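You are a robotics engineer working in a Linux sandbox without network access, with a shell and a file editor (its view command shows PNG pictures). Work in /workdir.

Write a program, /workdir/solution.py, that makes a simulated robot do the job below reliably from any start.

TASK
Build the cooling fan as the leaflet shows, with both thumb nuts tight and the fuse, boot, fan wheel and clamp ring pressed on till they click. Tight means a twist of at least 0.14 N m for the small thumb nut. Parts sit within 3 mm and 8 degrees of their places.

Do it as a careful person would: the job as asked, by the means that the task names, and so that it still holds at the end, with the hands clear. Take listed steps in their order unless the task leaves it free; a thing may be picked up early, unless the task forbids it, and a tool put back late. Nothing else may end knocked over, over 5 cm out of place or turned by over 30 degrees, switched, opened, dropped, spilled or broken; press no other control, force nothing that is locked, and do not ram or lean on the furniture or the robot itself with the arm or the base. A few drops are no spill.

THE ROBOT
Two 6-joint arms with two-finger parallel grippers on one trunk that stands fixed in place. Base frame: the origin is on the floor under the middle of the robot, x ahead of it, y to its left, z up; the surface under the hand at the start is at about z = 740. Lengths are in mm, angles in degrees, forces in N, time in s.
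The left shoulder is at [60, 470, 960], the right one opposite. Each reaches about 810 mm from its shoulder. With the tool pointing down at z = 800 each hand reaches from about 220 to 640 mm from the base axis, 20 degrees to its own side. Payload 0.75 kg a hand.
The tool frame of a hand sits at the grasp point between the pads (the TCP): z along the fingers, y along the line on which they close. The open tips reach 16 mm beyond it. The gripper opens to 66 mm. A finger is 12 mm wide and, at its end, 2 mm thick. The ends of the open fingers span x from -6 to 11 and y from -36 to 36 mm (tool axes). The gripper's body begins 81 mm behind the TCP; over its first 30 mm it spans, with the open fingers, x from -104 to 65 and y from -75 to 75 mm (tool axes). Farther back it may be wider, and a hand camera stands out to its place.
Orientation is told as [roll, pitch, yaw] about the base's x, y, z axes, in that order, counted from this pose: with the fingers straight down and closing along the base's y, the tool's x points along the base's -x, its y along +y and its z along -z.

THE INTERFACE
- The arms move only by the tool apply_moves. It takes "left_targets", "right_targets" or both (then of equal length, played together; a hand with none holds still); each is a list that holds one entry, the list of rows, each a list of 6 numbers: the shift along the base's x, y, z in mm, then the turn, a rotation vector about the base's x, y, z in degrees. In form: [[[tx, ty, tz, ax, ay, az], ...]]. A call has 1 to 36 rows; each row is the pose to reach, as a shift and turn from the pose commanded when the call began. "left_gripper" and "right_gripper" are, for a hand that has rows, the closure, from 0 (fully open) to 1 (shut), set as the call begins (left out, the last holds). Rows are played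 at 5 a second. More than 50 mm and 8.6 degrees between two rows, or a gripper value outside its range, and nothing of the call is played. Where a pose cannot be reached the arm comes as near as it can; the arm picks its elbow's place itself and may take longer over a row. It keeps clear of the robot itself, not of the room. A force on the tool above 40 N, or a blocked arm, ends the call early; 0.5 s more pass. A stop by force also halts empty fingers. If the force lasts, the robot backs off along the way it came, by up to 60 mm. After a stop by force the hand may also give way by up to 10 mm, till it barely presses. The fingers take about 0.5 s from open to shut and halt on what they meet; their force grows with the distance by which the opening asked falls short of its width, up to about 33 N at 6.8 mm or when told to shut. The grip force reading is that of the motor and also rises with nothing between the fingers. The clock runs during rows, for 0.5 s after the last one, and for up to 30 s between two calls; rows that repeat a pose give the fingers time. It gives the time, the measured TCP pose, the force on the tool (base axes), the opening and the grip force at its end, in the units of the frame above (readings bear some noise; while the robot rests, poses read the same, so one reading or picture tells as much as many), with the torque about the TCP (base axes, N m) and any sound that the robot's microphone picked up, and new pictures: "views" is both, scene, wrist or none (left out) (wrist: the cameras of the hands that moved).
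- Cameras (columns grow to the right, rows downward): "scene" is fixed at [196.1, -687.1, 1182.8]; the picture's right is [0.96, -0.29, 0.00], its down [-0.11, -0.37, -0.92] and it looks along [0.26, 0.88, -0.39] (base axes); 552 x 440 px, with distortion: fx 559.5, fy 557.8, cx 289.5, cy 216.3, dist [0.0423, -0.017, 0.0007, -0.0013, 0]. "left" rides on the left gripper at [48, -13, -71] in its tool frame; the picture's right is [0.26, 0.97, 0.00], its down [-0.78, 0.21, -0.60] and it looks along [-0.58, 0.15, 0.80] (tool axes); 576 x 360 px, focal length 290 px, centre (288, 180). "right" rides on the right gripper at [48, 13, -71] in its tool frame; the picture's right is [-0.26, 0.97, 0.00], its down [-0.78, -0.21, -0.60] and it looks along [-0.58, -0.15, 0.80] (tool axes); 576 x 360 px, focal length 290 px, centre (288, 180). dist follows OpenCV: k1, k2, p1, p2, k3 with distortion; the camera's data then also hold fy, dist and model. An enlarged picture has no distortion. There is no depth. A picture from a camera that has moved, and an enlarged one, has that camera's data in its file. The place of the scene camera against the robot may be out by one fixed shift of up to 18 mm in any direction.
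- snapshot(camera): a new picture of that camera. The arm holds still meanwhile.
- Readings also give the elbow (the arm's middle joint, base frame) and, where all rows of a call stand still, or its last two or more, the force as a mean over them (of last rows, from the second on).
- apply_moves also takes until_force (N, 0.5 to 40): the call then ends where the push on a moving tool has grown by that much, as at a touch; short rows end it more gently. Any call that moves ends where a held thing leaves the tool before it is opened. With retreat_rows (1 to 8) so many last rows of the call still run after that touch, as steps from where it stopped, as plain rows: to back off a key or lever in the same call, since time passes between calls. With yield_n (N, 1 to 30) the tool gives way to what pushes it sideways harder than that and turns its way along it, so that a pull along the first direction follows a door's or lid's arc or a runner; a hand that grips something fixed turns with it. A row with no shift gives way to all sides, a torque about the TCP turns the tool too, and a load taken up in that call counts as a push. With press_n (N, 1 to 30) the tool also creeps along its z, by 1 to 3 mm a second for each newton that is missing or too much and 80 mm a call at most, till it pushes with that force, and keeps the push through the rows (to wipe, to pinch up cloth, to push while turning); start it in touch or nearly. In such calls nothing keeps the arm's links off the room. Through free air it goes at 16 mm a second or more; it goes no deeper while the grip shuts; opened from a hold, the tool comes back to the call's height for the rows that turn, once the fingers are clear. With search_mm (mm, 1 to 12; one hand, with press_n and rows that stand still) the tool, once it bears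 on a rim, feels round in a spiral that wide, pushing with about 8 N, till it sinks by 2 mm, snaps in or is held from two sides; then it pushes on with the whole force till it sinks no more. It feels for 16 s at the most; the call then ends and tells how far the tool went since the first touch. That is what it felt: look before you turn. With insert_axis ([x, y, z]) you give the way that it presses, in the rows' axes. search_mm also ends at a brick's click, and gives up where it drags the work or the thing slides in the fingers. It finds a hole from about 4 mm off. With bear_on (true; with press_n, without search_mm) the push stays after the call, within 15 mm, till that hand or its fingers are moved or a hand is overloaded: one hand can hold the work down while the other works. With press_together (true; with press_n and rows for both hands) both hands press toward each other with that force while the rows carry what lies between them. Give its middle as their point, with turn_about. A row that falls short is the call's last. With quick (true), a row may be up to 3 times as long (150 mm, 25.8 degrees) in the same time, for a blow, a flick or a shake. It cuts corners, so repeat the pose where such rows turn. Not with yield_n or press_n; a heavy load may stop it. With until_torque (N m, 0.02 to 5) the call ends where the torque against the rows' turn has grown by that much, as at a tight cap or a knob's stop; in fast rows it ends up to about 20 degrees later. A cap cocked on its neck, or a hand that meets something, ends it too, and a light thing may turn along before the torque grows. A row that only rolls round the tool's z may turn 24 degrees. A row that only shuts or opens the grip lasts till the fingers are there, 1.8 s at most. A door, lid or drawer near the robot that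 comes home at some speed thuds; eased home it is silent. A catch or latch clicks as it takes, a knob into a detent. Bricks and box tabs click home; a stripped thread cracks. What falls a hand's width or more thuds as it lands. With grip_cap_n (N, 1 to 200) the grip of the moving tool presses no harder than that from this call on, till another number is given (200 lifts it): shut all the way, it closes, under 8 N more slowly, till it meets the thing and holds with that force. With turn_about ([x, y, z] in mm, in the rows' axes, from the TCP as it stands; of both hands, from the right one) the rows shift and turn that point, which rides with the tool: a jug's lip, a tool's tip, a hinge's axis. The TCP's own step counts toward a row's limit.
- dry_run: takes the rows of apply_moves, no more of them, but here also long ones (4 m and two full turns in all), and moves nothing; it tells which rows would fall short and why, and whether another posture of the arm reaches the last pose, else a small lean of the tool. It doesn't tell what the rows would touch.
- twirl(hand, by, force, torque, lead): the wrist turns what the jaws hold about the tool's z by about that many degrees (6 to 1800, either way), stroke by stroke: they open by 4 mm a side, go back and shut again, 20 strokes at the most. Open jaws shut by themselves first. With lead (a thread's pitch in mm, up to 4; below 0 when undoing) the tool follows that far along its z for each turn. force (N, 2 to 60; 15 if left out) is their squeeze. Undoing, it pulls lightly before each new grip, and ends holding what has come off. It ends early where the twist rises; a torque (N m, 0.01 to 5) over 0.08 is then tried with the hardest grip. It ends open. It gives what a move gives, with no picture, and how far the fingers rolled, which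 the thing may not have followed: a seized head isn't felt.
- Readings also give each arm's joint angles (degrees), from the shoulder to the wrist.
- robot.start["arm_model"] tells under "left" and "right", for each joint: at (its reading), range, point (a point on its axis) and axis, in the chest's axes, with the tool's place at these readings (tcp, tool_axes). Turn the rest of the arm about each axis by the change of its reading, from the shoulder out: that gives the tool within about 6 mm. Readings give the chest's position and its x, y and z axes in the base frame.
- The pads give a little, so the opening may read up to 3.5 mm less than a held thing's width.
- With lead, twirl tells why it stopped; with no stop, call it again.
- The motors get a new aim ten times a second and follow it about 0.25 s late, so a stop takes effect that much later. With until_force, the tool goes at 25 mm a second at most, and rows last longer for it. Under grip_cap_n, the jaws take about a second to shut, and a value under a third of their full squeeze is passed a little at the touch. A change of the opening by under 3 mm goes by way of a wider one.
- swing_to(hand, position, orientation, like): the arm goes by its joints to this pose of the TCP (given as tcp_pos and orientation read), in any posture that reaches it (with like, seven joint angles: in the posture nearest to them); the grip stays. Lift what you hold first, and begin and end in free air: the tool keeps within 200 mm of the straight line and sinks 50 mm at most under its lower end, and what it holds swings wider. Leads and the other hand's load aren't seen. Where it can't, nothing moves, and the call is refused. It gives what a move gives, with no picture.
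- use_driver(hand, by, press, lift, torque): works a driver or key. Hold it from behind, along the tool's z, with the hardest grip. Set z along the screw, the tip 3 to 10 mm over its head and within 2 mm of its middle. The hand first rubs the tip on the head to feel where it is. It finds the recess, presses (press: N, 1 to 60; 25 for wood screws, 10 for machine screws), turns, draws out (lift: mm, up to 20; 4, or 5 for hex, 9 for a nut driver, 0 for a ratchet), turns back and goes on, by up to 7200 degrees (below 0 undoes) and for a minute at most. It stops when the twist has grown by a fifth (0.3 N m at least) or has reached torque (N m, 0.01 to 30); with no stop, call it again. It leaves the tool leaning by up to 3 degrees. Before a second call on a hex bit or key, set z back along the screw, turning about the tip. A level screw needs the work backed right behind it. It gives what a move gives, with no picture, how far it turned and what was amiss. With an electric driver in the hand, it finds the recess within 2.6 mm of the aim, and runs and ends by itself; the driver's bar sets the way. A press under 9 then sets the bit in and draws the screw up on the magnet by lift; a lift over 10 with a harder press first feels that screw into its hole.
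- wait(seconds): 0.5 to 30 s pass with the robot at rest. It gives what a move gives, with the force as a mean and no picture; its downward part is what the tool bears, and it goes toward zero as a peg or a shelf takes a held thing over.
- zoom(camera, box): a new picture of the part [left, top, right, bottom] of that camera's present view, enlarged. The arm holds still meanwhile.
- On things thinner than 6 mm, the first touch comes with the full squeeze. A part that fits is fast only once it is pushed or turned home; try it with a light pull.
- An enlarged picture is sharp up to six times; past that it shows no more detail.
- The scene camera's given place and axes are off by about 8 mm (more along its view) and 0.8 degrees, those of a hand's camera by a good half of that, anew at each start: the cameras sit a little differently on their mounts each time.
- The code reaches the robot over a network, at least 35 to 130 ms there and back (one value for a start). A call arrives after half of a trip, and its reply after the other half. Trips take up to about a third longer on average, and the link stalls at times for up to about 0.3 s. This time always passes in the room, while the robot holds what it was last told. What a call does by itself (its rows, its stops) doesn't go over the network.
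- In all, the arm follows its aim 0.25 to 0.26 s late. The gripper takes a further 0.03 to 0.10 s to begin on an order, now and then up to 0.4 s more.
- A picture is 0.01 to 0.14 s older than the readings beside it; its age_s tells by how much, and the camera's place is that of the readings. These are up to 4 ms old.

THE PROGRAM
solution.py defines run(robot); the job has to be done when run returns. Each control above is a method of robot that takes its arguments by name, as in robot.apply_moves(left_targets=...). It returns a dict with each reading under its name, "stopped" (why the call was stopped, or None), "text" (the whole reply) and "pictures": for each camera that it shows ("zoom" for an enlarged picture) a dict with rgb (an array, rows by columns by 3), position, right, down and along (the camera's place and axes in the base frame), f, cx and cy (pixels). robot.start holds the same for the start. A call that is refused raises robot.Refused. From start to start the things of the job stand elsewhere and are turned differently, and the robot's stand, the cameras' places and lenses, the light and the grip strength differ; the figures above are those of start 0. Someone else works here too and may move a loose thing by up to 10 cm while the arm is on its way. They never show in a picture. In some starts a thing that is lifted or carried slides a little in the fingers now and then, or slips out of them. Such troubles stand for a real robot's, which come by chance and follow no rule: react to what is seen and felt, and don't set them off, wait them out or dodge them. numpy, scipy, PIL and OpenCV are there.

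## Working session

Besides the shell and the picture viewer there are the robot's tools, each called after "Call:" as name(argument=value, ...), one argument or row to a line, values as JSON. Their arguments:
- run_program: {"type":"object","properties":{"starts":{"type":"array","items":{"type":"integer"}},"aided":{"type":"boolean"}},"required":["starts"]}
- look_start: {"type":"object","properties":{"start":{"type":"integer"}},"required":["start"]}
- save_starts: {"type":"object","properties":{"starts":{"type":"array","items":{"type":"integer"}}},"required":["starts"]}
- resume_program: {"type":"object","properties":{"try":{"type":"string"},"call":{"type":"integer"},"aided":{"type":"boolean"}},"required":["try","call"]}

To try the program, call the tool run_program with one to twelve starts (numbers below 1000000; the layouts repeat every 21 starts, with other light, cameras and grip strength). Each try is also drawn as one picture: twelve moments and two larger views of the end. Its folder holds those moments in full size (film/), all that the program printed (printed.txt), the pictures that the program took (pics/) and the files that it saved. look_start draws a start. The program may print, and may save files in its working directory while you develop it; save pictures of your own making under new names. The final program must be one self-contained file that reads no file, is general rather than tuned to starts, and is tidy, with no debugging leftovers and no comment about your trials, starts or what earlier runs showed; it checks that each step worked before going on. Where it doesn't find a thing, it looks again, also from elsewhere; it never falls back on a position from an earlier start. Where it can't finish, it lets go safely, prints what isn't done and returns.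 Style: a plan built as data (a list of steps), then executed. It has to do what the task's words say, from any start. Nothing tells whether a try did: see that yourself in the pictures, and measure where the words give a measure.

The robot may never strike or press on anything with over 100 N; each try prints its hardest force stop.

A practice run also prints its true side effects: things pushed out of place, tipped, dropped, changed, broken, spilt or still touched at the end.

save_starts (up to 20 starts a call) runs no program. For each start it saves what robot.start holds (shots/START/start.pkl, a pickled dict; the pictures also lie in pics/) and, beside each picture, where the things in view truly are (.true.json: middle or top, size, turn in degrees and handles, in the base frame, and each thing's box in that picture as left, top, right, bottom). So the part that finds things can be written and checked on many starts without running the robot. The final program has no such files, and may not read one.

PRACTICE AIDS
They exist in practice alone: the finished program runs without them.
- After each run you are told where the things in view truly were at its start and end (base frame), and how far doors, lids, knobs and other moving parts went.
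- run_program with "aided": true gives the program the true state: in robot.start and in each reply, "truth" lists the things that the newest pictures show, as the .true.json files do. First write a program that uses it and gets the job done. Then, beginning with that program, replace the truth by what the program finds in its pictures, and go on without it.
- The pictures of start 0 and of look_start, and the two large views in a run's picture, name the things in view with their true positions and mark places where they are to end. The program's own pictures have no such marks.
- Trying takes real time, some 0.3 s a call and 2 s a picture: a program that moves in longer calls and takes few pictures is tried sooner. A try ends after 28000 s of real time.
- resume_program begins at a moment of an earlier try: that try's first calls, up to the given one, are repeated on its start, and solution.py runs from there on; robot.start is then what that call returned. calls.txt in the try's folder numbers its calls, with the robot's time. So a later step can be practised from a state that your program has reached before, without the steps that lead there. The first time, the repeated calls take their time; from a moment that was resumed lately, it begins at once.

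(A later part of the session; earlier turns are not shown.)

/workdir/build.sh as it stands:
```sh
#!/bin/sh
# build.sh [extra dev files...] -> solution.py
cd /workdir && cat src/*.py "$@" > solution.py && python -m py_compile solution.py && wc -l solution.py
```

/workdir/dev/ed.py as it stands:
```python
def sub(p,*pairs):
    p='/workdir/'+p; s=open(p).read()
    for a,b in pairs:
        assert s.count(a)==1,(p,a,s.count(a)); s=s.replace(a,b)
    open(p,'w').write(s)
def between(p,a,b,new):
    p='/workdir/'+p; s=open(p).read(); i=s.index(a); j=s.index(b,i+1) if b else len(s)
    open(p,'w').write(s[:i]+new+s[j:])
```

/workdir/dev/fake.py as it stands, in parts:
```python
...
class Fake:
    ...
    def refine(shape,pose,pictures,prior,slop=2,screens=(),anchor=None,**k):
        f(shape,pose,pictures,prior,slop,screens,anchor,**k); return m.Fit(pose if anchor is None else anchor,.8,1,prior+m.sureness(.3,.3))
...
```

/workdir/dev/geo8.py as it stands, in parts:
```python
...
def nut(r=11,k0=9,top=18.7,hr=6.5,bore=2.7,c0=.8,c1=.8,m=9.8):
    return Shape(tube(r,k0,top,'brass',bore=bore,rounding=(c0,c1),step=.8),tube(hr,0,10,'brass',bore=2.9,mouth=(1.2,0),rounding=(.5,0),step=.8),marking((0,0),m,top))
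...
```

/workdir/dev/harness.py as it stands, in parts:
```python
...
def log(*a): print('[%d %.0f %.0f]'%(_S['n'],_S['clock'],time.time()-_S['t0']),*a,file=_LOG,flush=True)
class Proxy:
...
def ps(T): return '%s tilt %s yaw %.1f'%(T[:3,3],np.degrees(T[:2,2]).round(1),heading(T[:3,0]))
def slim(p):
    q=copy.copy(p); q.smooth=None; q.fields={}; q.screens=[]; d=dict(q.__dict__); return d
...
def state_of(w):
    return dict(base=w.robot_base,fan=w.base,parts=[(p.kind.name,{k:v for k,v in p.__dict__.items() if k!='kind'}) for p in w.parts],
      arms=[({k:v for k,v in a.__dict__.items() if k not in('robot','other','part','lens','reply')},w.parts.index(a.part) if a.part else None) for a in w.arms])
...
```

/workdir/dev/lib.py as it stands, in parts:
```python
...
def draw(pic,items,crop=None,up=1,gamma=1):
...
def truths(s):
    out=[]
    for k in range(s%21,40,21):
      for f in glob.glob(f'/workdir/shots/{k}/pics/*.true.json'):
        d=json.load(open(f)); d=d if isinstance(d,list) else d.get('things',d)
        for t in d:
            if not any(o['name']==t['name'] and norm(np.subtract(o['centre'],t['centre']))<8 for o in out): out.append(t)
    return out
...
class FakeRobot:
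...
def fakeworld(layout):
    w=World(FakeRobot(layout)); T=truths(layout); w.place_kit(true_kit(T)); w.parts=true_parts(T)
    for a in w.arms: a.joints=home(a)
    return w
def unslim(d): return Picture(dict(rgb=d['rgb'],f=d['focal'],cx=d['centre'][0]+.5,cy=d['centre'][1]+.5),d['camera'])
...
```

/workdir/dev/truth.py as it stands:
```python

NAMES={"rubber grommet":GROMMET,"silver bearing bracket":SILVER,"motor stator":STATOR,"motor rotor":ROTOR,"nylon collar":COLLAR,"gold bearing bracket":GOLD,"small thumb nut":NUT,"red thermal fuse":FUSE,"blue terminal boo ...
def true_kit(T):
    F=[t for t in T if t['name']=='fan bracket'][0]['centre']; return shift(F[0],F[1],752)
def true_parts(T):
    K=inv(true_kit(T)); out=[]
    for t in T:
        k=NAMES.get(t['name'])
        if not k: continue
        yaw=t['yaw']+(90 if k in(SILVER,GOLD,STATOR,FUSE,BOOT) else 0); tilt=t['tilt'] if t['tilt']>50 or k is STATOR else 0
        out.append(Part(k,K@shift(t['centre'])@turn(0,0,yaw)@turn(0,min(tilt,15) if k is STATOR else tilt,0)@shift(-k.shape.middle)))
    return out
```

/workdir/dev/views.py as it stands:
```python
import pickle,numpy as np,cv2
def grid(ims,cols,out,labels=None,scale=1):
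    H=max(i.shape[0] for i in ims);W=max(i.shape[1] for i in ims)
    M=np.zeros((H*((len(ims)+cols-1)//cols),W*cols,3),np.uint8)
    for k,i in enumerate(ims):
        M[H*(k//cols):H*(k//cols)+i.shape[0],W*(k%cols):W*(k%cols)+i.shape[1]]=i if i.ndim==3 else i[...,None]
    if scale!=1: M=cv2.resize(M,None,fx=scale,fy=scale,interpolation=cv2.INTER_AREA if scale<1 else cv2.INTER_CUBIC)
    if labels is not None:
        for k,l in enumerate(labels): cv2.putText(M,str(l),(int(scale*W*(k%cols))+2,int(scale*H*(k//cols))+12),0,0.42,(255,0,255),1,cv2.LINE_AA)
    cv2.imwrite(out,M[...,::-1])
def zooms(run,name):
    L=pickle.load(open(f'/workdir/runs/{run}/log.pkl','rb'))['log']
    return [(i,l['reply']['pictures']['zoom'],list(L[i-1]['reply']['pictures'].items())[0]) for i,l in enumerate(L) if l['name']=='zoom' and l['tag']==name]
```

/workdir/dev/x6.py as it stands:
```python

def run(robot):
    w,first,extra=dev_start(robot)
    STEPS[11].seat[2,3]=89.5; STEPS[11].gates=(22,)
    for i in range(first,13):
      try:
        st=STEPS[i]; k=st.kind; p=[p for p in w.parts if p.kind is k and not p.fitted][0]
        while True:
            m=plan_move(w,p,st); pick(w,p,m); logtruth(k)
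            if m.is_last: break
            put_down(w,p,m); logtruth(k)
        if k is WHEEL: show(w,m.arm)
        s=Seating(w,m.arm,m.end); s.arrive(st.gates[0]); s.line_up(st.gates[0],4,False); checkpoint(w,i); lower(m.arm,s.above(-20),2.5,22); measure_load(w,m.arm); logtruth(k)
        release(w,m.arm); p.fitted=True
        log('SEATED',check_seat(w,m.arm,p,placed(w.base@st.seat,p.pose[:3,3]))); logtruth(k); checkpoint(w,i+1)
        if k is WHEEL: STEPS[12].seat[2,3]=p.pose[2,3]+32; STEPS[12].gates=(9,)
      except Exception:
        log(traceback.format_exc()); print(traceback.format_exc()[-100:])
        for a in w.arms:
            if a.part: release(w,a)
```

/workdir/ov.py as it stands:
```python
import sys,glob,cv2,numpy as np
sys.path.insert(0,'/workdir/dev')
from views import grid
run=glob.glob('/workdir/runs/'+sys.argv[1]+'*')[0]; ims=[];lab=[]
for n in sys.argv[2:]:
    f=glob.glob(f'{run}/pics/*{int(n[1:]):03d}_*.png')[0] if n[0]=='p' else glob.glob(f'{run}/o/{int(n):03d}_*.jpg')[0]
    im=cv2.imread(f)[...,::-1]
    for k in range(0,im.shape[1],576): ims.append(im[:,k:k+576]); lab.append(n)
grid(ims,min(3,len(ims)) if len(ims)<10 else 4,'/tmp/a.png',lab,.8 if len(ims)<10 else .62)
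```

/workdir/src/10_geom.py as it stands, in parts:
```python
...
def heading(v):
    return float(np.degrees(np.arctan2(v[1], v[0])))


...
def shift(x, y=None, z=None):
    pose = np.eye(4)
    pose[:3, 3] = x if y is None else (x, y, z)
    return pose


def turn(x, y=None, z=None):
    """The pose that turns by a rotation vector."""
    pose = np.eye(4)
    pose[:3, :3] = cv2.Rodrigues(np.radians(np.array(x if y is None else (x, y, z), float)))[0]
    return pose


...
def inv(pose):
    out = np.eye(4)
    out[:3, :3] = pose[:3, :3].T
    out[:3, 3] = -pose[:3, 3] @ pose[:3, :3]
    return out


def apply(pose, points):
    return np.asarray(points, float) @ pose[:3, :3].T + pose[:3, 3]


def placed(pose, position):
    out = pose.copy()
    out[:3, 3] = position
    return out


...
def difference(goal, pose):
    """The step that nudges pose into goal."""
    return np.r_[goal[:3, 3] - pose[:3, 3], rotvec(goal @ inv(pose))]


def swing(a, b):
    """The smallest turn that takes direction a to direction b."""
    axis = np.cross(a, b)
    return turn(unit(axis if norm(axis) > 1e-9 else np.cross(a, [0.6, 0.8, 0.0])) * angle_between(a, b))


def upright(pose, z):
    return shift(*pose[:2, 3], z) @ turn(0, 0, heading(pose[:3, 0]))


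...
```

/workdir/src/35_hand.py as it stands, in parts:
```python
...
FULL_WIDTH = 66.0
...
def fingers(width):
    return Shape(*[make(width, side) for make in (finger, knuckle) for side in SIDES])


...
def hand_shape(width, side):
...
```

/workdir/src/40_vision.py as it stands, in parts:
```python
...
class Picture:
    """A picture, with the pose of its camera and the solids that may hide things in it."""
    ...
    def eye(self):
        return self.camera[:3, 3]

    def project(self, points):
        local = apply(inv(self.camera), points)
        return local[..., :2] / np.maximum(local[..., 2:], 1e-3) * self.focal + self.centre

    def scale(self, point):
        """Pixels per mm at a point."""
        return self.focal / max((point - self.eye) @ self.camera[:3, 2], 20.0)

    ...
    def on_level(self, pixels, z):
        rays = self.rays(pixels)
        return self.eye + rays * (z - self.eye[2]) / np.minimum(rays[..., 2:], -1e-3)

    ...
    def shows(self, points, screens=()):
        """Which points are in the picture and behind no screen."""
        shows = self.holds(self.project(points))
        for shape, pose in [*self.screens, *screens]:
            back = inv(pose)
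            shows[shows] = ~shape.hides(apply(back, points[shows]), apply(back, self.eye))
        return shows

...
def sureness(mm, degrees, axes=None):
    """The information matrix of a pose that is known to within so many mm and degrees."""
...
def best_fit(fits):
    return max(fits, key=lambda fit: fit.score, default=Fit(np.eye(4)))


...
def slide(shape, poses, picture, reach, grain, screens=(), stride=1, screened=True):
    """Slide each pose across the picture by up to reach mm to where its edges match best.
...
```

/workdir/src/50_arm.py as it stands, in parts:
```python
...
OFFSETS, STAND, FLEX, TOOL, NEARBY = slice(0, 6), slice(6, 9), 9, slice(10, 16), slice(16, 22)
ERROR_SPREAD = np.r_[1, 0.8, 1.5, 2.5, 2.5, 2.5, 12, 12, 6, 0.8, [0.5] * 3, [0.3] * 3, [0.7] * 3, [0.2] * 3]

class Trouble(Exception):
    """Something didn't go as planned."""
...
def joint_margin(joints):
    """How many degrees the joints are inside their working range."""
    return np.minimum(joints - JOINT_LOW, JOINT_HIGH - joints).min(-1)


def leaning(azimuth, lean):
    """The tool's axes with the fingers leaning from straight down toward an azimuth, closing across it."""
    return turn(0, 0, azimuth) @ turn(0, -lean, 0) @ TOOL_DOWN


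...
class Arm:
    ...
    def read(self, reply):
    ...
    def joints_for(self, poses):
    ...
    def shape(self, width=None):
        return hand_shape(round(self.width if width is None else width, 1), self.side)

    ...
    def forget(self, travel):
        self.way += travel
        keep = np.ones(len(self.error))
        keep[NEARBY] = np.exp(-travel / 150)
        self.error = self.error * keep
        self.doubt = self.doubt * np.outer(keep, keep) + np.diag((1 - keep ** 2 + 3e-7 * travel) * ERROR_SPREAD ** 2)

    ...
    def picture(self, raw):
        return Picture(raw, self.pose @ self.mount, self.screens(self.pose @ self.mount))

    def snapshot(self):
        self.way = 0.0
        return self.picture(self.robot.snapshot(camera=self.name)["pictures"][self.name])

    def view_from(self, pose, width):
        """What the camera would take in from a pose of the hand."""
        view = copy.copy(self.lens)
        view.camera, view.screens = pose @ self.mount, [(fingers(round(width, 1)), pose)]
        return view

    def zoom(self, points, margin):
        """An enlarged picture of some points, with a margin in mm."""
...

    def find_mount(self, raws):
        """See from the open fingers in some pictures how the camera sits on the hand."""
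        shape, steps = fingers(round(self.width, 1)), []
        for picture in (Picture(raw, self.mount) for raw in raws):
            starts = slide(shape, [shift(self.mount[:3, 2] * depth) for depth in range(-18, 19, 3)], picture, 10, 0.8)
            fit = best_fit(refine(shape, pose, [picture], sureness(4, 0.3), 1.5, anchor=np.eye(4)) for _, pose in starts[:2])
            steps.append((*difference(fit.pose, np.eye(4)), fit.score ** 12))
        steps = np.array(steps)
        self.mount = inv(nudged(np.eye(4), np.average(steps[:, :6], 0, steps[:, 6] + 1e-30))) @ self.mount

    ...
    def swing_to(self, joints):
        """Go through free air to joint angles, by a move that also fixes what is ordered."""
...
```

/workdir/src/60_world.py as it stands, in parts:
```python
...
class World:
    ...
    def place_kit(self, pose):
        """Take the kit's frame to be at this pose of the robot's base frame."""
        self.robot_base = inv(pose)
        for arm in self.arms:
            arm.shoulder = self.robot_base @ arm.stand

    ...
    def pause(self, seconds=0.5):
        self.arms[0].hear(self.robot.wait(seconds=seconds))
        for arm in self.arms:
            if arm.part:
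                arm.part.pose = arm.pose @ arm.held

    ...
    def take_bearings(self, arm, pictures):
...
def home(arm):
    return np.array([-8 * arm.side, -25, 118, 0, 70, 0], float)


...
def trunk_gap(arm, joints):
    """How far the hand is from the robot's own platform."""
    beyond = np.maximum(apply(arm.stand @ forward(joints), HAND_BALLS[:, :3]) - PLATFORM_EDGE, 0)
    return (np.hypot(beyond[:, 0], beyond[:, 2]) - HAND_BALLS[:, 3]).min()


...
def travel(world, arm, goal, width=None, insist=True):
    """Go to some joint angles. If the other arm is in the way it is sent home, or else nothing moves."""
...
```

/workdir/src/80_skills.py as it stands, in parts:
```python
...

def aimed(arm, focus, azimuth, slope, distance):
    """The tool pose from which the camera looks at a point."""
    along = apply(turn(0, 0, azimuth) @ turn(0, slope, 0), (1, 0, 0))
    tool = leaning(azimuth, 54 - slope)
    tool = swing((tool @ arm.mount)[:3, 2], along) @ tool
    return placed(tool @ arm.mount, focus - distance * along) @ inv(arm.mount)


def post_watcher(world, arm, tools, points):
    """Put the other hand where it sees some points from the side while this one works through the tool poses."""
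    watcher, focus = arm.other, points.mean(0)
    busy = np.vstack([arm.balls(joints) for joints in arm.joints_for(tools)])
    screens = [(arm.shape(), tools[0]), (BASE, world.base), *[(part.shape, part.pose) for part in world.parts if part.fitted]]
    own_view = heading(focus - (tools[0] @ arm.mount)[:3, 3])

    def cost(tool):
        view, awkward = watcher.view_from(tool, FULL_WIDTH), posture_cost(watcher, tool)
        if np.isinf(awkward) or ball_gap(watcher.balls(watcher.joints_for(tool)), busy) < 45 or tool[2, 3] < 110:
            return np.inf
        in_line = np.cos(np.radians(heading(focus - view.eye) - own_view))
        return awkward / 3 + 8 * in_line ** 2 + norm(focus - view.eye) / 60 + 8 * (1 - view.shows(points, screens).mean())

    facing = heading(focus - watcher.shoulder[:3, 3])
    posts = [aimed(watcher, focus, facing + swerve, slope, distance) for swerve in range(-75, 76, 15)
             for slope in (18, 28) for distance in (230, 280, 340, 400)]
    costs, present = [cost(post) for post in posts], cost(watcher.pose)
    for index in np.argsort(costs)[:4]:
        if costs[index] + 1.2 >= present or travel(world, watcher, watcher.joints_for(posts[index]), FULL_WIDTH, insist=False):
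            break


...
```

```bash
cd /workdir
python ov.py 029 4 8 15
```

```text
(no output)
```

View /tmp/a.png

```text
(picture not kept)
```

```bash
cd /workdir/dev; cat views.py; python - <<'EOF'
from lib import *
ims=[];lab=[]
for r,n in (('0','clamp ring'),('11','clamp ring'),('1','rubber grommet')):
    Z=zooms('007_start'+r,n); print(r,n,len(Z),type(Z[0]))
    for z in Z[:(3 if r!='1' else 9)]:
        z=z if isinstance(z,np.ndarray) else (z['rgb'] if 'rgb' in z else z['pictures']['zoom']['rgb']) if isinstance(z,dict) else z[0]['rgb']
        ims.append((255*(z[:,108:468]/255.)**.5).astype(np.uint8)); lab.append(r)
grid(ims,5,'/tmp/a.png',lab,.75)
EOF
```

```text
import pickle,numpy as np,cv2
def grid(ims,cols,out,labels=None,scale=1):
    H=max(i.shape[0] for i in ims);W=max(i.shape[1] for i in ims)
    M=np.zeros((H*((len(ims)+cols-1)//cols),W*cols,3),np.uint8)
    for k,i in enumerate(ims):
        M[H*(k//cols):H*(k//cols)+i.shape[0],W*(k%cols):W*(k%cols)+i.shape[1]]=i if i.ndim==3 else i[...,None]
    if scale!=1: M=cv2.resize(M,None,fx=scale,fy=scale,interpolation=cv2.INTER_AREA if scale<1 else cv2.INTER_CUBIC)
    if labels is not None:
        for k,l in enumerate(labels): cv2.putText(M,str(l),(int(scale*W*(k%cols))+2,int(scale*H*(k//cols))+12),0,0.42,(255,0,255),1,cv2.LINE_AA)
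    cv2.imwrite(out,M[...,::-1])
def zooms(run,name):
    L=pickle.load(open(f'/workdir/runs/{run}/log.pkl','rb'))['log']
    return [(i,l['reply']['pictures']['zoom'],list(L[i-1]['reply']['pictures'].items())[0]) for i,l in enumerate(L) if l['name']=='zoom' and l['tag']==name]
0 clamp ring 5 <class 'tuple'>Traceback (most recent call last):
  File "<stdin>", line 6, in <module>
TypeError: 'int' object is not subscriptable
```

View /tmp/a.png

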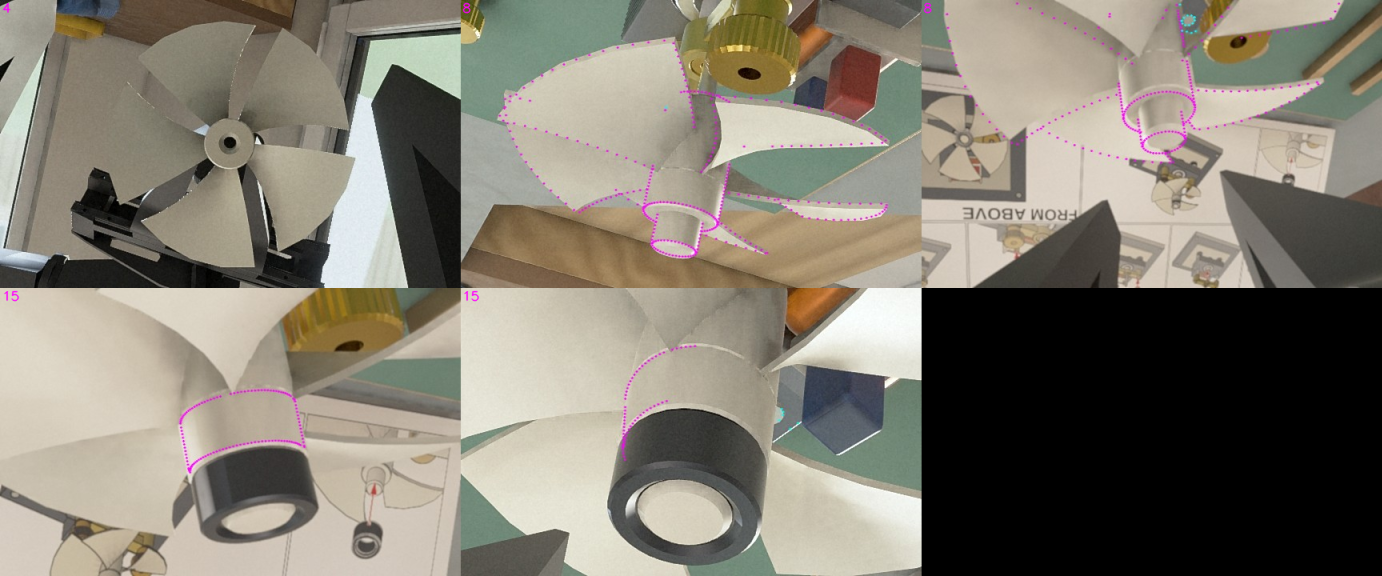

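```bash
cd /workdir/dev; python - <<'EOF'
from lib import *
ims=[];lab=[]
for r,n in (('0','clamp ring'),('11','clamp ring'),('1','rubber grommet')):
    for z in zooms('007_start'+r,n)[:(3 if r!='1' else 9)]:
        ims.append((255*(z[1]['rgb'][:,108:468]/255.)**.5).astype(np.uint8)); lab.append(r)
grid(ims,5,'/tmp/a.png',lab,.75)
EOF
```

```text
(no output)
```

View /tmp/a.png

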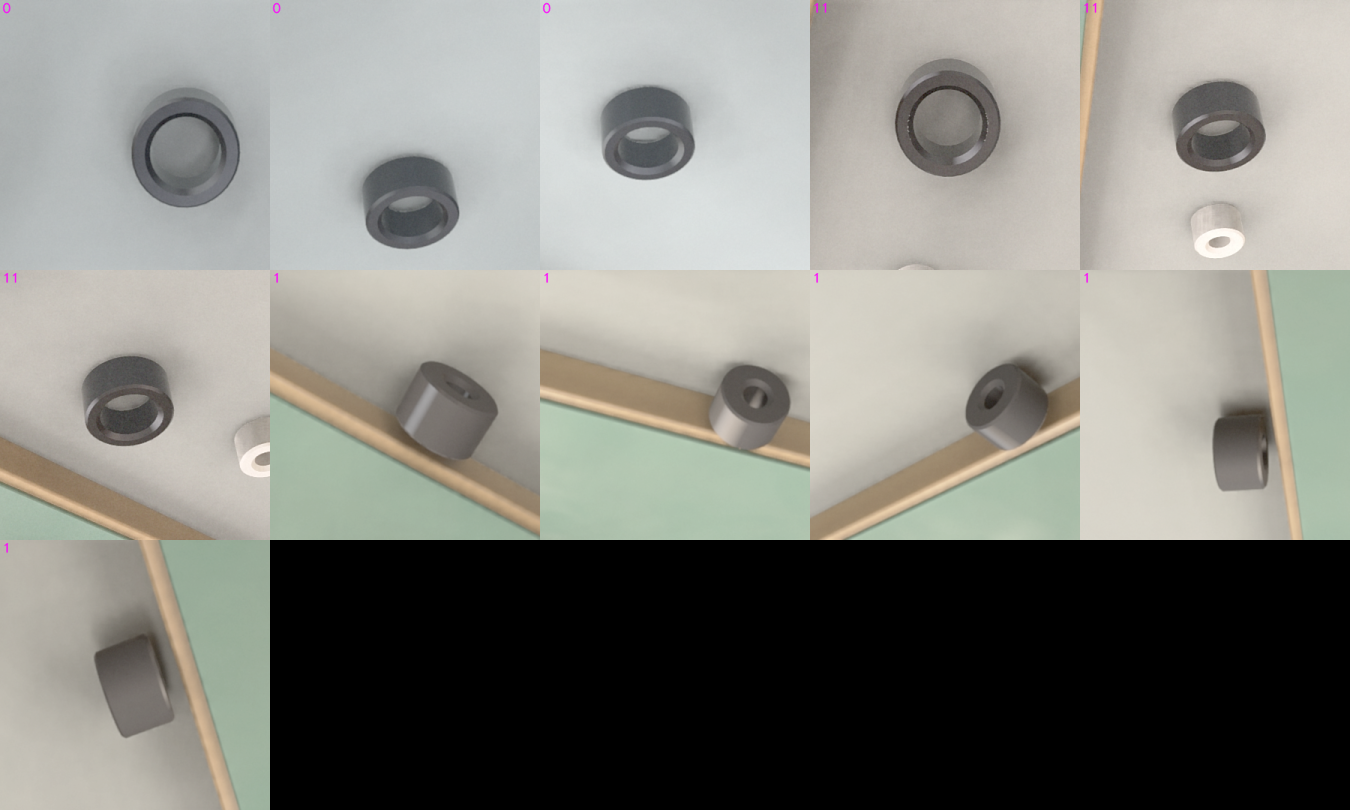

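```bash
cd /workdir/dev; python - <<'EOF'
from lib import *
ims=[];lab=[]
for s in range(0,30):
    S=pickle.load(open(f'/workdir/shots/{s}/start.pkl','rb')); ims.append(S['pictures']['scene']['rgb'][150:]); lab.append(s)
    if s<8: print(S['left_tcp_pos'],S['right_tcp_pos'])
grid(ims,5,'/tmp/a.png',lab,.58)
EOF
```

```text
[426.6, 406.6, 1058.9] [351.5, -9.5, 964.5]
[274.5, 91.6, 1071.5] [320.2, -148.4, 1028.2]
[273.9, 91.3, 1070.1] [398.8, -226.0, 992.4]
[416.1, 313.6, 1065.6] [344.9, -69.5, 965.5]
[338.3, 100.3, 1002.6] [316.6, -157.0, 1042.5]
[376.9, 179.5, 998.5] [270.5, -100.6, 1056.9]
[411.2, 275.3, 1050.4] [348.6, -49.4, 996.6]
[322.1, 144.5, 1016.0] [319.6, -149.7, 1033.0]
```

View /tmp/a.png

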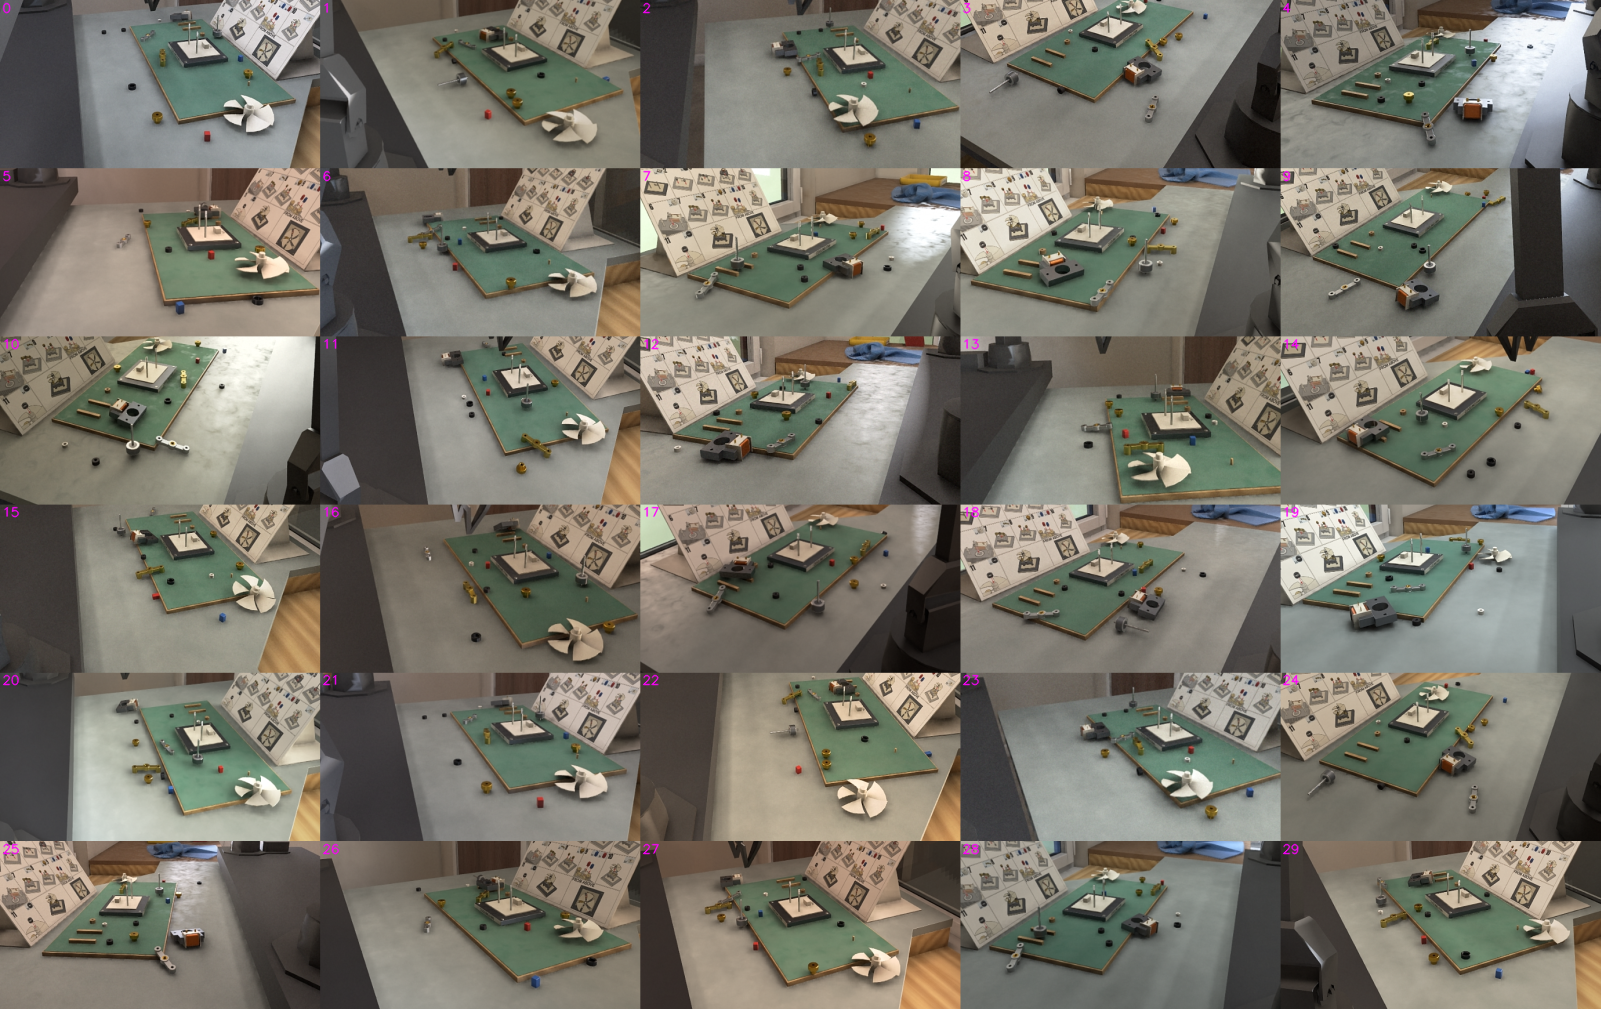

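```bash
cd /workdir; cat > src/70_find.py <<'EOF'

# ---------------------------------------------------------------------------
# Finding the kit, and learning from it how the arms' readings err
# ---------------------------------------------------------------------------

def aimed(arm, focus, azimuth, slope, distance):
    """The tool pose from which the camera looks at a point."""
    along = apply(turn(0, 0, azimuth) @ turn(0, slope, 0), (1, 0, 0))
    tool = leaning(azimuth, 54 - slope)
    tool = swing((tool @ arm.mount)[:3, 2], along) @ tool
    return placed(tool @ arm.mount, focus - distance * along) @ inv(arm.mount)


def facing(arm, focus, swerve, slope, distance):
    """The same, with the azimuth counted from the line between the shoulder and the point."""
    return aimed(arm, np.array(focus, float), heading(focus - arm.shoulder[:3, 3]) + swerve, slope, distance)


def scene_picture(world, raw):
    camera = shift(raw["position"])
    camera[:3, :3] = Rotation.from_matrix(np.transpose([raw["right"], raw["down"], raw["along"]])).as_matrix()
    return Picture(raw, world.robot_base @ camera)


def spot_kit(world, picture):
    guesses = [shift(x, y, 0) @ turn(0, 0, yaw) for x in range(-120, 121, 60) for y in range(-280, 281, 70) for yaw in range(-8, 9, 4)]
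    starts = [placed(pose, picture.on_level(picture.project(pose[:3, 3]), 0))
              for _, pose in slide(world.bench, guesses, picture, 45, 4, stride=2)[:8]]
    return best_fit(refine(world.bench, pose, [picture], sureness((30, 30, 8), (1.5, 1.5, 4)), 8) for pose in starts)
EOF
python - <<'EOF'
exec(open('dev/ed.py').read())
s=open('src/80_skills.py').read(); a=s.index('def aimed('); b=s.index('def post_watcher('); s=s[:a]+s[b:]
s=s.replace('''    facing = heading(focus - watcher.shoulder[:3, 3])
    posts = [aimed(watcher, focus, facing + swerve, slope, distance)''','''    posts = [facing(watcher, focus, swerve, slope, distance)''')
open('src/80_skills.py','w').write(s)
EOF
cd dev; python - <<'EOF'
from lib import *
R=[];t=time.time()
for s in range(40):
    w=World(FakeRobot(s)); f=spot_kit(w,scene_picture(w,w.robot.start['pictures']['scene']))
    R.append((f.score,*difference(inv(w.robot_base)@f.pose,true_kit(truths(s)))))
R=np.array(R); print(time.time()-t); print(R.min(0),R.max(0),R.std(0),R.mean(0),sep='\n'); print(np.sort(R[:,0]))
EOF
```

```text
59.902915239334106
[  0.5  -16.14 -17.88  -2.04  -0.9   -1.    -1.42]
[ 0.69 25.92 21.18 26.27  1.49  1.23  1.36]
[0.04 9.63 8.68 7.5  0.51 0.54 0.61]
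[ 0.62  0.47  1.98 14.73  0.05  0.18  0.08]
[0.5  0.55 0.55 0.59 0.6  0.6  0.61 0.61 0.61 0.61 0.61 0.61 0.61 0.61 0.61 0.61 0.61 0.62 0.62 0.62 0.62 0.62 0.62 0.62 0.62 0.63 0.63 0.63 0.63 0.64 0.64 0.64 0.64 0.65 0.66 0.66 0.67 0.69 0.69
 0.69]
```

```bash
cd /workdir/dev; df -h /workdir | tail -1; python - <<'EOF'
from lib import *
w=fakeworld(7)
G=np.array([(x,y,748) for x in range(200,801,10) for y in range(-560,601,10)],float); P=apply(w.robot_base,G)
cnt=np.zeros(len(G)); 
for a in w.arms:
    for (x,y),sw,sl,d in (((370,360),0,75,380),((370,90),0,70,360),((580,340),0,58,380),((570,110),0,55,380)):
        T=facing(a,apply(w.robot_base,(x,y*a.side,740)),sw,sl,d); J=a.joints_for(T); v=a.view_from(T,66)
        print(a.name,J.round(),joint_margin(J).round(),apply(inv(w.robot_base),v.eye).round(),round(trunk_gap(a,J)))
        cnt+=v.shows(P,[(a.other.shape(),a.other.pose)])&(np.array([v.scale(p) for p in P])>.58)
im=np.zeros((len(G),3),np.uint8); im[:]=np.array([(0,0,0),(120,0,0),(150,150,0),(0,130,0),(0,180,0)]+[(0,220,0)]*5)[cnt.astype(int)]
im=cv2.resize(im.reshape(61,117,3),None,fx=8,fy=8,interpolation=cv2.INTER_NEAREST)
for s in range(21):
    for t in truths(s):
        if t['name'] in NAMES: cv2.putText(im,NAMES[t['name']].name.split()[-1][:2] if 'bracket' not in t['name'] else t['name'][:2].upper(),(int((t['centre'][1]+560)*.8)-4,int((t['centre'][0]-200)*.8)+8),0,.35,(255,255,255))
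cv2.imwrite('/tmp/a.png',im[...,::-1])
EOF
```

```text
/dev/vda        252G  3.2G   79G   4% /
left [-15.  -6. 107.  -6. 100.   8.] 20.0 [ 277.  393. 1107.] 209
left [-48.  19.  79.  -6.  99.   7.] 21.0 [ 292.  185. 1078.] 186
left [-10.   8.  94.  -7.  82.  10.] 38.0 [ 385.  389. 1062.] 267
left [-32.  21.  78.  -7.  83.   9.] 37.0 [ 392.  236. 1051.] 258
right [ 15.  -6. 107.   6. 100.  -8.] 20.0 [ 277. -393. 1107.] 209
right [48. 19. 79.  6. 99. -7.] 21.0 [ 292. -185. 1078.] 186
right [ 10.   8.  94.   7.  82. -10.] 38.0 [ 385. -389. 1062.] 267
right [32. 21. 78.  7. 83. -9.] 37.0 [ 392. -236. 1051.] 258
```

View /tmp/a.png

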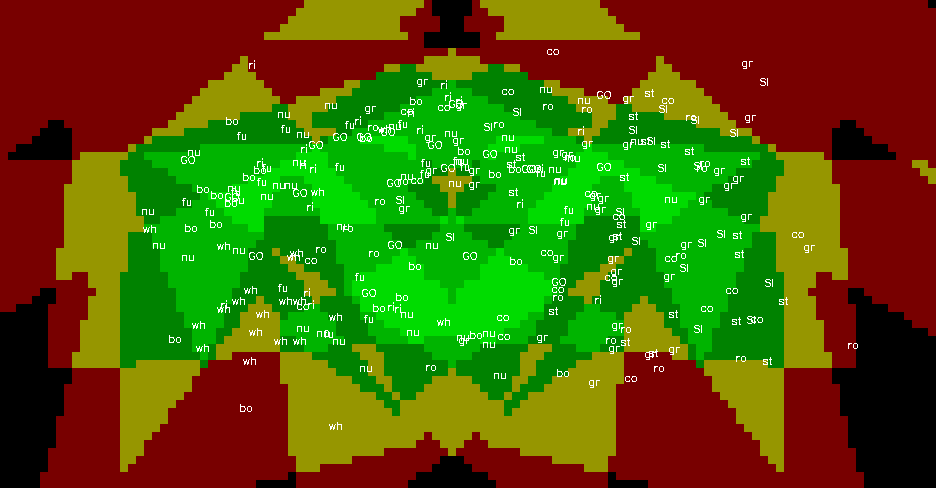

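```bash
cd /workdir; python - <<'EOF'
exec(open('dev/ed.py').read())
sub('src/50_arm.py',('12, 12, 6, 0.8,','16, 16, 6, 0.8,'),
('''    def find_mount(self, raws):''','''    def mosaic(self, tiles=3):
        """The whole view in more detail, put together from enlarged pictures."""
        step = self.lens.size // tiles
        boxes = [[np.r_[step * (x, y), step * (x + 1, y + 1)].tolist() for x in range(tiles)] for y in range(tiles)]
        rows = [[self.robot.zoom(camera=self.name, box=box)["pictures"]["zoom"] for box in row] for row in boxes]
        return {**rows[0][0], "rgb": np.vstack([np.hstack([raw["rgb"] for raw in row]) for row in rows])}

    def find_mount(self, raws):'''))
open('src/70_find.py','a').write('''

def find_kit(world):
    def pictures():
        height, width = world.robot.start["pictures"]["scene"]["rgb"].shape[:2]
        yield scene_picture(world, world.robot.zoom(camera="scene", box=[0, 0, width, height])["pictures"]["zoom"])
        for arm in world.arms:
            travel(world, arm, arm.joints_for(facing(arm, (0, 0, 0), 0, 50, 420)))
            world.pause()
            yield arm.snapshot()

    for picture in pictures():
        fit = spot_kit(world, picture)
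        if fit.score > 0.42:
            centre = picture.on_level(picture.project(fit.pose[:3, 3]), 0)
            world.place_kit(inv(world.robot_base) @ upright(placed(fit.pose, centre), 0))
            return
    raise Trouble("the fan's base is nowhere to be seen")


# Where the left hand looks to see the whole bench: x and y in the robot's frame, slope, distance.
OUTLOOKS = (570, 110, 55, 380), (600, 350, 58, 380), (340, 340, 74, 380), (340, 80, 72, 360)


def overlook(world, arm):
    """Go round the outlooks, learn how the camera sits and where the hand truly is, and give the pictures."""
    stations = []
    for x, y, slope, distance in OUTLOOKS:
        focus = apply(world.robot_base, (x, y * arm.side, 740))
        travel(world, arm, arm.joints_for(facing(arm, focus, 0, slope, distance)), FULL_WIDTH)
        world.pause(1.0)
        stations.append((arm.joints, world.robot.snapshot(camera=arm.name)["pictures"][arm.name], arm.mosaic()))
    arm.find_mount([wide for _, wide, _ in stations])
    pictures = []
    for arm.joints, wide, mosaic in stations:
        arm.forget(250)
        world.take_bearings(arm, [arm.picture(wide)])
        pictures.append(arm.picture(mosaic))
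    return pictures
''')
open('dev/x7.py','w').write('''
def run(robot):
    robot=Proxy(robot); w=_S['world']=World(robot)
    for a in w.arms: a.swing_to(home(a))
    find_kit(w); log(ps(inv(w.robot_base))); out=[]
    for a in w.arms:
        for p in overlook(w,a):
            d=slim(p); d['rgb']=cv2.imencode('.png',p.rgb)[1]; d['scr']=[s[1] for s in p.screens]; d['side']=a.side; out.append(d)
        log('mount',a.mount[:3,3],a.error)
    pickle.dump(dict(pics=out,state=state_of(w),truth=robot.start.get('truth')),open('survey.pkl','wb'))
''')
EOF
./build.sh dev/truth.py dev/harness.py dev/x7.py
```

```text
1880 solution.py
```

Call:
run_program(
  starts=[4,9],
  aided=true,
)

```text
start 4: the program ran to its end; ended at 43 s after 99 calls; force stops 0; side effects: none; picture: runs/030_start4/film.png
truly, at the start (base frame, mm): rubber grommet middle [456.0, 188.0, 757.0], turned -16.0 degrees; rubber grommet middle [499.0, 295.0, 757.0], turned 57.0 degrees; silver bearing bracket middle [360.0, 357.0, 754.0], turned -55.0 degrees; motor stator middle [310.0, 250.0, 758.0], turned 16.0 degrees; motor rotor middle [420.0, -58.0, 793.0], turned 113.0 degrees; nylon collar middle [540.0, 201.0, 756.0], turned -108.0 degrees; gold bearing bracket middle [560.0, -103.0, 762.0], turned -90.0 degrees; small thumb nut middle [443.0, 276.0, 761.0], turned 16.0 degrees; small thumb nut middle [352.0, -70.0, 749.0], turned 61.0 degrees; red thermal fuse middle [422.0, -234.0, 748.0], turned 76.0 degrees; blue terminal boot middle [383.0, 17.0, 760.0], turned 134.0 degrees; fan wheel middle [587.0, -236.0, 761.0], turned 13.0 degrees; clamp ring middle [275.0, -245.0, 744.0], turned -126.0 degrees; fan bracket middle [512.0, 60.0, 794.0], turned -90.0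 degrees; fan job board middle [505.0, 60.0, 752.0], turned -90.0 degrees
truly, at the end (base frame, mm): rubber grommet middle [456.0, 188.0, 757.0], turned -16.0 degrees; rubber grommet middle [499.0, 295.0, 757.0], turned 57.0 degrees; silver bearing bracket middle [360.0, 357.0, 754.0], turned -55.0 degrees; motor stator middle [310.0, 250.0, 758.0], turned 16.0 degrees; motor rotor middle [420.0, -58.0, 793.0], turned 113.0 degrees; nylon collar middle [540.0, 201.0, 756.0], turned -108.0 degrees; gold bearing bracket middle [560.0, -103.0, 762.0], turned -90.0 degrees; small thumb nut middle [443.0, 276.0, 761.0], turned 16.0 degrees; small thumb nut middle [352.0, -70.0, 749.0], turned 61.0 degrees; red thermal fuse middle [422.0, -234.0, 748.0], turned 76.0 degrees; blue terminal boot middle [383.0, 17.0, 760.0], turned 134.0 degrees; fan wheel middle [587.0, -236.0, 761.0], turned 13.0 degrees; clamp ring middle [275.0, -245.0, 744.0], turned -126.0 degrees; fan bracket middle [512.0, 60.0, 794.0], turned -90.0 degrees; fan job board middle [505.0, 60.0, 752.0], turned -90.0 degrees

start 9: the program ran to its end; ended at 46 s after 99 calls; force stops 0; side effects: none; picture: runs/030_start9/film.png
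truly, at the start (base frame, mm): rubber grommet middle [482.0, 81.0, 757.0], turned 100.0 degrees; rubber grommet middle [672.0, 180.0, 757.0], turned -156.0 degrees; silver bearing bracket middle [529.0, 294.0, 746.0], turned -104.0 degrees; motor stator middle [371.0, 245.0, 758.0], turned -18.0 degrees; motor rotor middle [390.0, 150.0, 781.0], turned -38.0 degrees; nylon collar middle [555.0, 134.0, 756.0], turned -74.0 degrees; gold bearing bracket middle [394.0, -330.0, 749.0], turned -107.0 degrees; small thumb nut middle [458.0, -378.0, 749.0], turned -140.0 degrees; small thumb nut middle [515.0, -328.0, 751.0], turned 56.0 degrees; red thermal fuse middle [447.0, -328.0, 748.0], turned 2.0 degrees; blue terminal boot middle [416.0, -252.0, 760.0], turned 104.0 degrees; fan wheel middle [629.0, -311.0, 772.0], turned -115.0 degrees; clamp ring middle [449.0, 90.0, 756.0], turned 80.0 degrees; fan bracket middle [562.0, -40.0, 794.0], turned -90.0 degrees; fan job board middle [555.0, -40.0, 752.0], turned -90.0 degrees
truly, at the end (base frame, mm): rubber grommet middle [482.0, 81.0, 757.0], turned 100.0 degrees; rubber grommet middle [672.0, 180.0, 757.0], turned -156.0 degrees; silver bearing bracket middle [529.0, 294.0, 746.0], turned -104.0 degrees; motor stator middle [371.0, 245.0, 758.0], turned -18.0 degrees; motor rotor middle [390.0, 150.0, 781.0], turned -38.0 degrees; nylon collar middle [555.0, 134.0, 756.0], turned -74.0 degrees; gold bearing bracket middle [394.0, -330.0, 749.0], turned -107.0 degrees; small thumb nut middle [458.0, -378.0, 749.0], turned -140.0 degrees; small thumb nut middle [515.0, -328.0, 751.0], turned 56.0 degrees; red thermal fuse middle [447.0, -328.0, 748.0], turned 2.0 degrees; blue terminal boot middle [416.0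, -252.0, 760.0], turned 104.0 degrees; fan wheel middle [629.0, -311.0, 772.0], turned -115.0 degrees; clamp ring middle [449.0, 90.0, 756.0], turned 80.0 degrees; fan bracket middle [562.0, -40.0, 794.0], turned -90.0 degrees; fan job board middle [555.0, -40.0, 752.0], turned -90.0 degrees
```

```bash
cd /workdir; cat runs/030_start4/log.txt | cut -c1-200; cd dev; cat >> lib.py <<'EOF'
def loadsurvey(s):
    D=pickle.load(open(sorted(glob.glob(f'/workdir/runs/*_start{s}/survey.pkl'))[-1],'rb')); P=[]
    for d in D['pics']:
        d['rgb']=cv2.imdecode(d['rgb'],1); p=unslim(d); p.screens=[(fingers(66.0),d['scr'][0]),(hand_shape(66.0,-d['side']),d['scr'][1])]; P.append(p)
    w=World(FakeRobot(0)); w.place_kit(inv(D['state']['base']))
    return w,P,true_parts(truths(s))
EOF
python - <<'EOF'
from lib import *
w,P,T=loadsurvey(4)
grid([draw(p,[(w.bench,np.eye(4))]) for p in P],3,'/tmp/a.png',scale=.32)
EOF
```

```text
[3 3 6] [542.99  14.67 752.  ] tilt [0. 0.] yaw -0.0
[4 8 9]   travel left [-32.  21.  78.  -7.  83.   9.] True
[16 12 15]   travel left [-9. 11. 90. -7. 83.  9.] True
[28 16 22]   travel left [-20. -11. 112.  -6.  99.   9.] True
[40 21 29]   travel left [-51.  20.  77.  -6. 102.   7.] True
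[51 23 35]   bearings left 0.56 [18.35 65.06 -7.79  0.38 -2.88  2.64]
[51 23 35]   bearings left None [0. 0. 0. 0. 0. 0.]
[51 23 35]   bearings left None [0. 0. 0. 0. 0. 0.]
[51 23 35]   bearings left 0.36 [ 0.34 -9.44 -2.25 -1.19 -0.73 -0.93]
[51 23 35] mount [ 58.6  -17.78 -76.66] [  3.93   0.71  -0.06   2.08  -3.68   1.82 -15.73  37.51  -3.35  -0.12   0.02   0.16  -0.13  -0.17  -0.03   0.02   0.3   -0.97   0.29  -0.24  -0.39  -0.5 ]
[52 27 38]   travel right [32. 21. 78.  7. 83. -9.] True
[64 31 44]   travel right [ 9. 11. 90.  7. 83. -9.] True
[76 36 50]   travel right [ 20. -11. 112.   6.  99.  -9.] True
[88 40 56]   travel right [ 51.  20.  77.   6. 102.  -7.] True
[99 42 61]   bearings right 0.55 [ 16.31 -42.49 -10.84   2.65  -1.93  -2.42]
[99 42 61]   bearings right 0.47 [ 3.78 13.23  2.06  1.34  0.16 -0.64]
[99 42 61]   bearings right 0.47 [0.37 0.48 1.38 0.24 0.01 0.67]
[99 42 62]   bearings right 0.52 [ 1.52 -2.49 -0.48 -0.51  0.4   0.18]
[99 42 62] mount [ 46.95   9.8  -73.67] [ -0.38  -2.26   4.39   2.98  -3.44   0.97  29.45 -41.83  -7.24   2.31   0.61   0.47   0.07   0.78  -0.72   0.01   0.34  -0.42  -0.44  -0.27   0.16   0.15]
```

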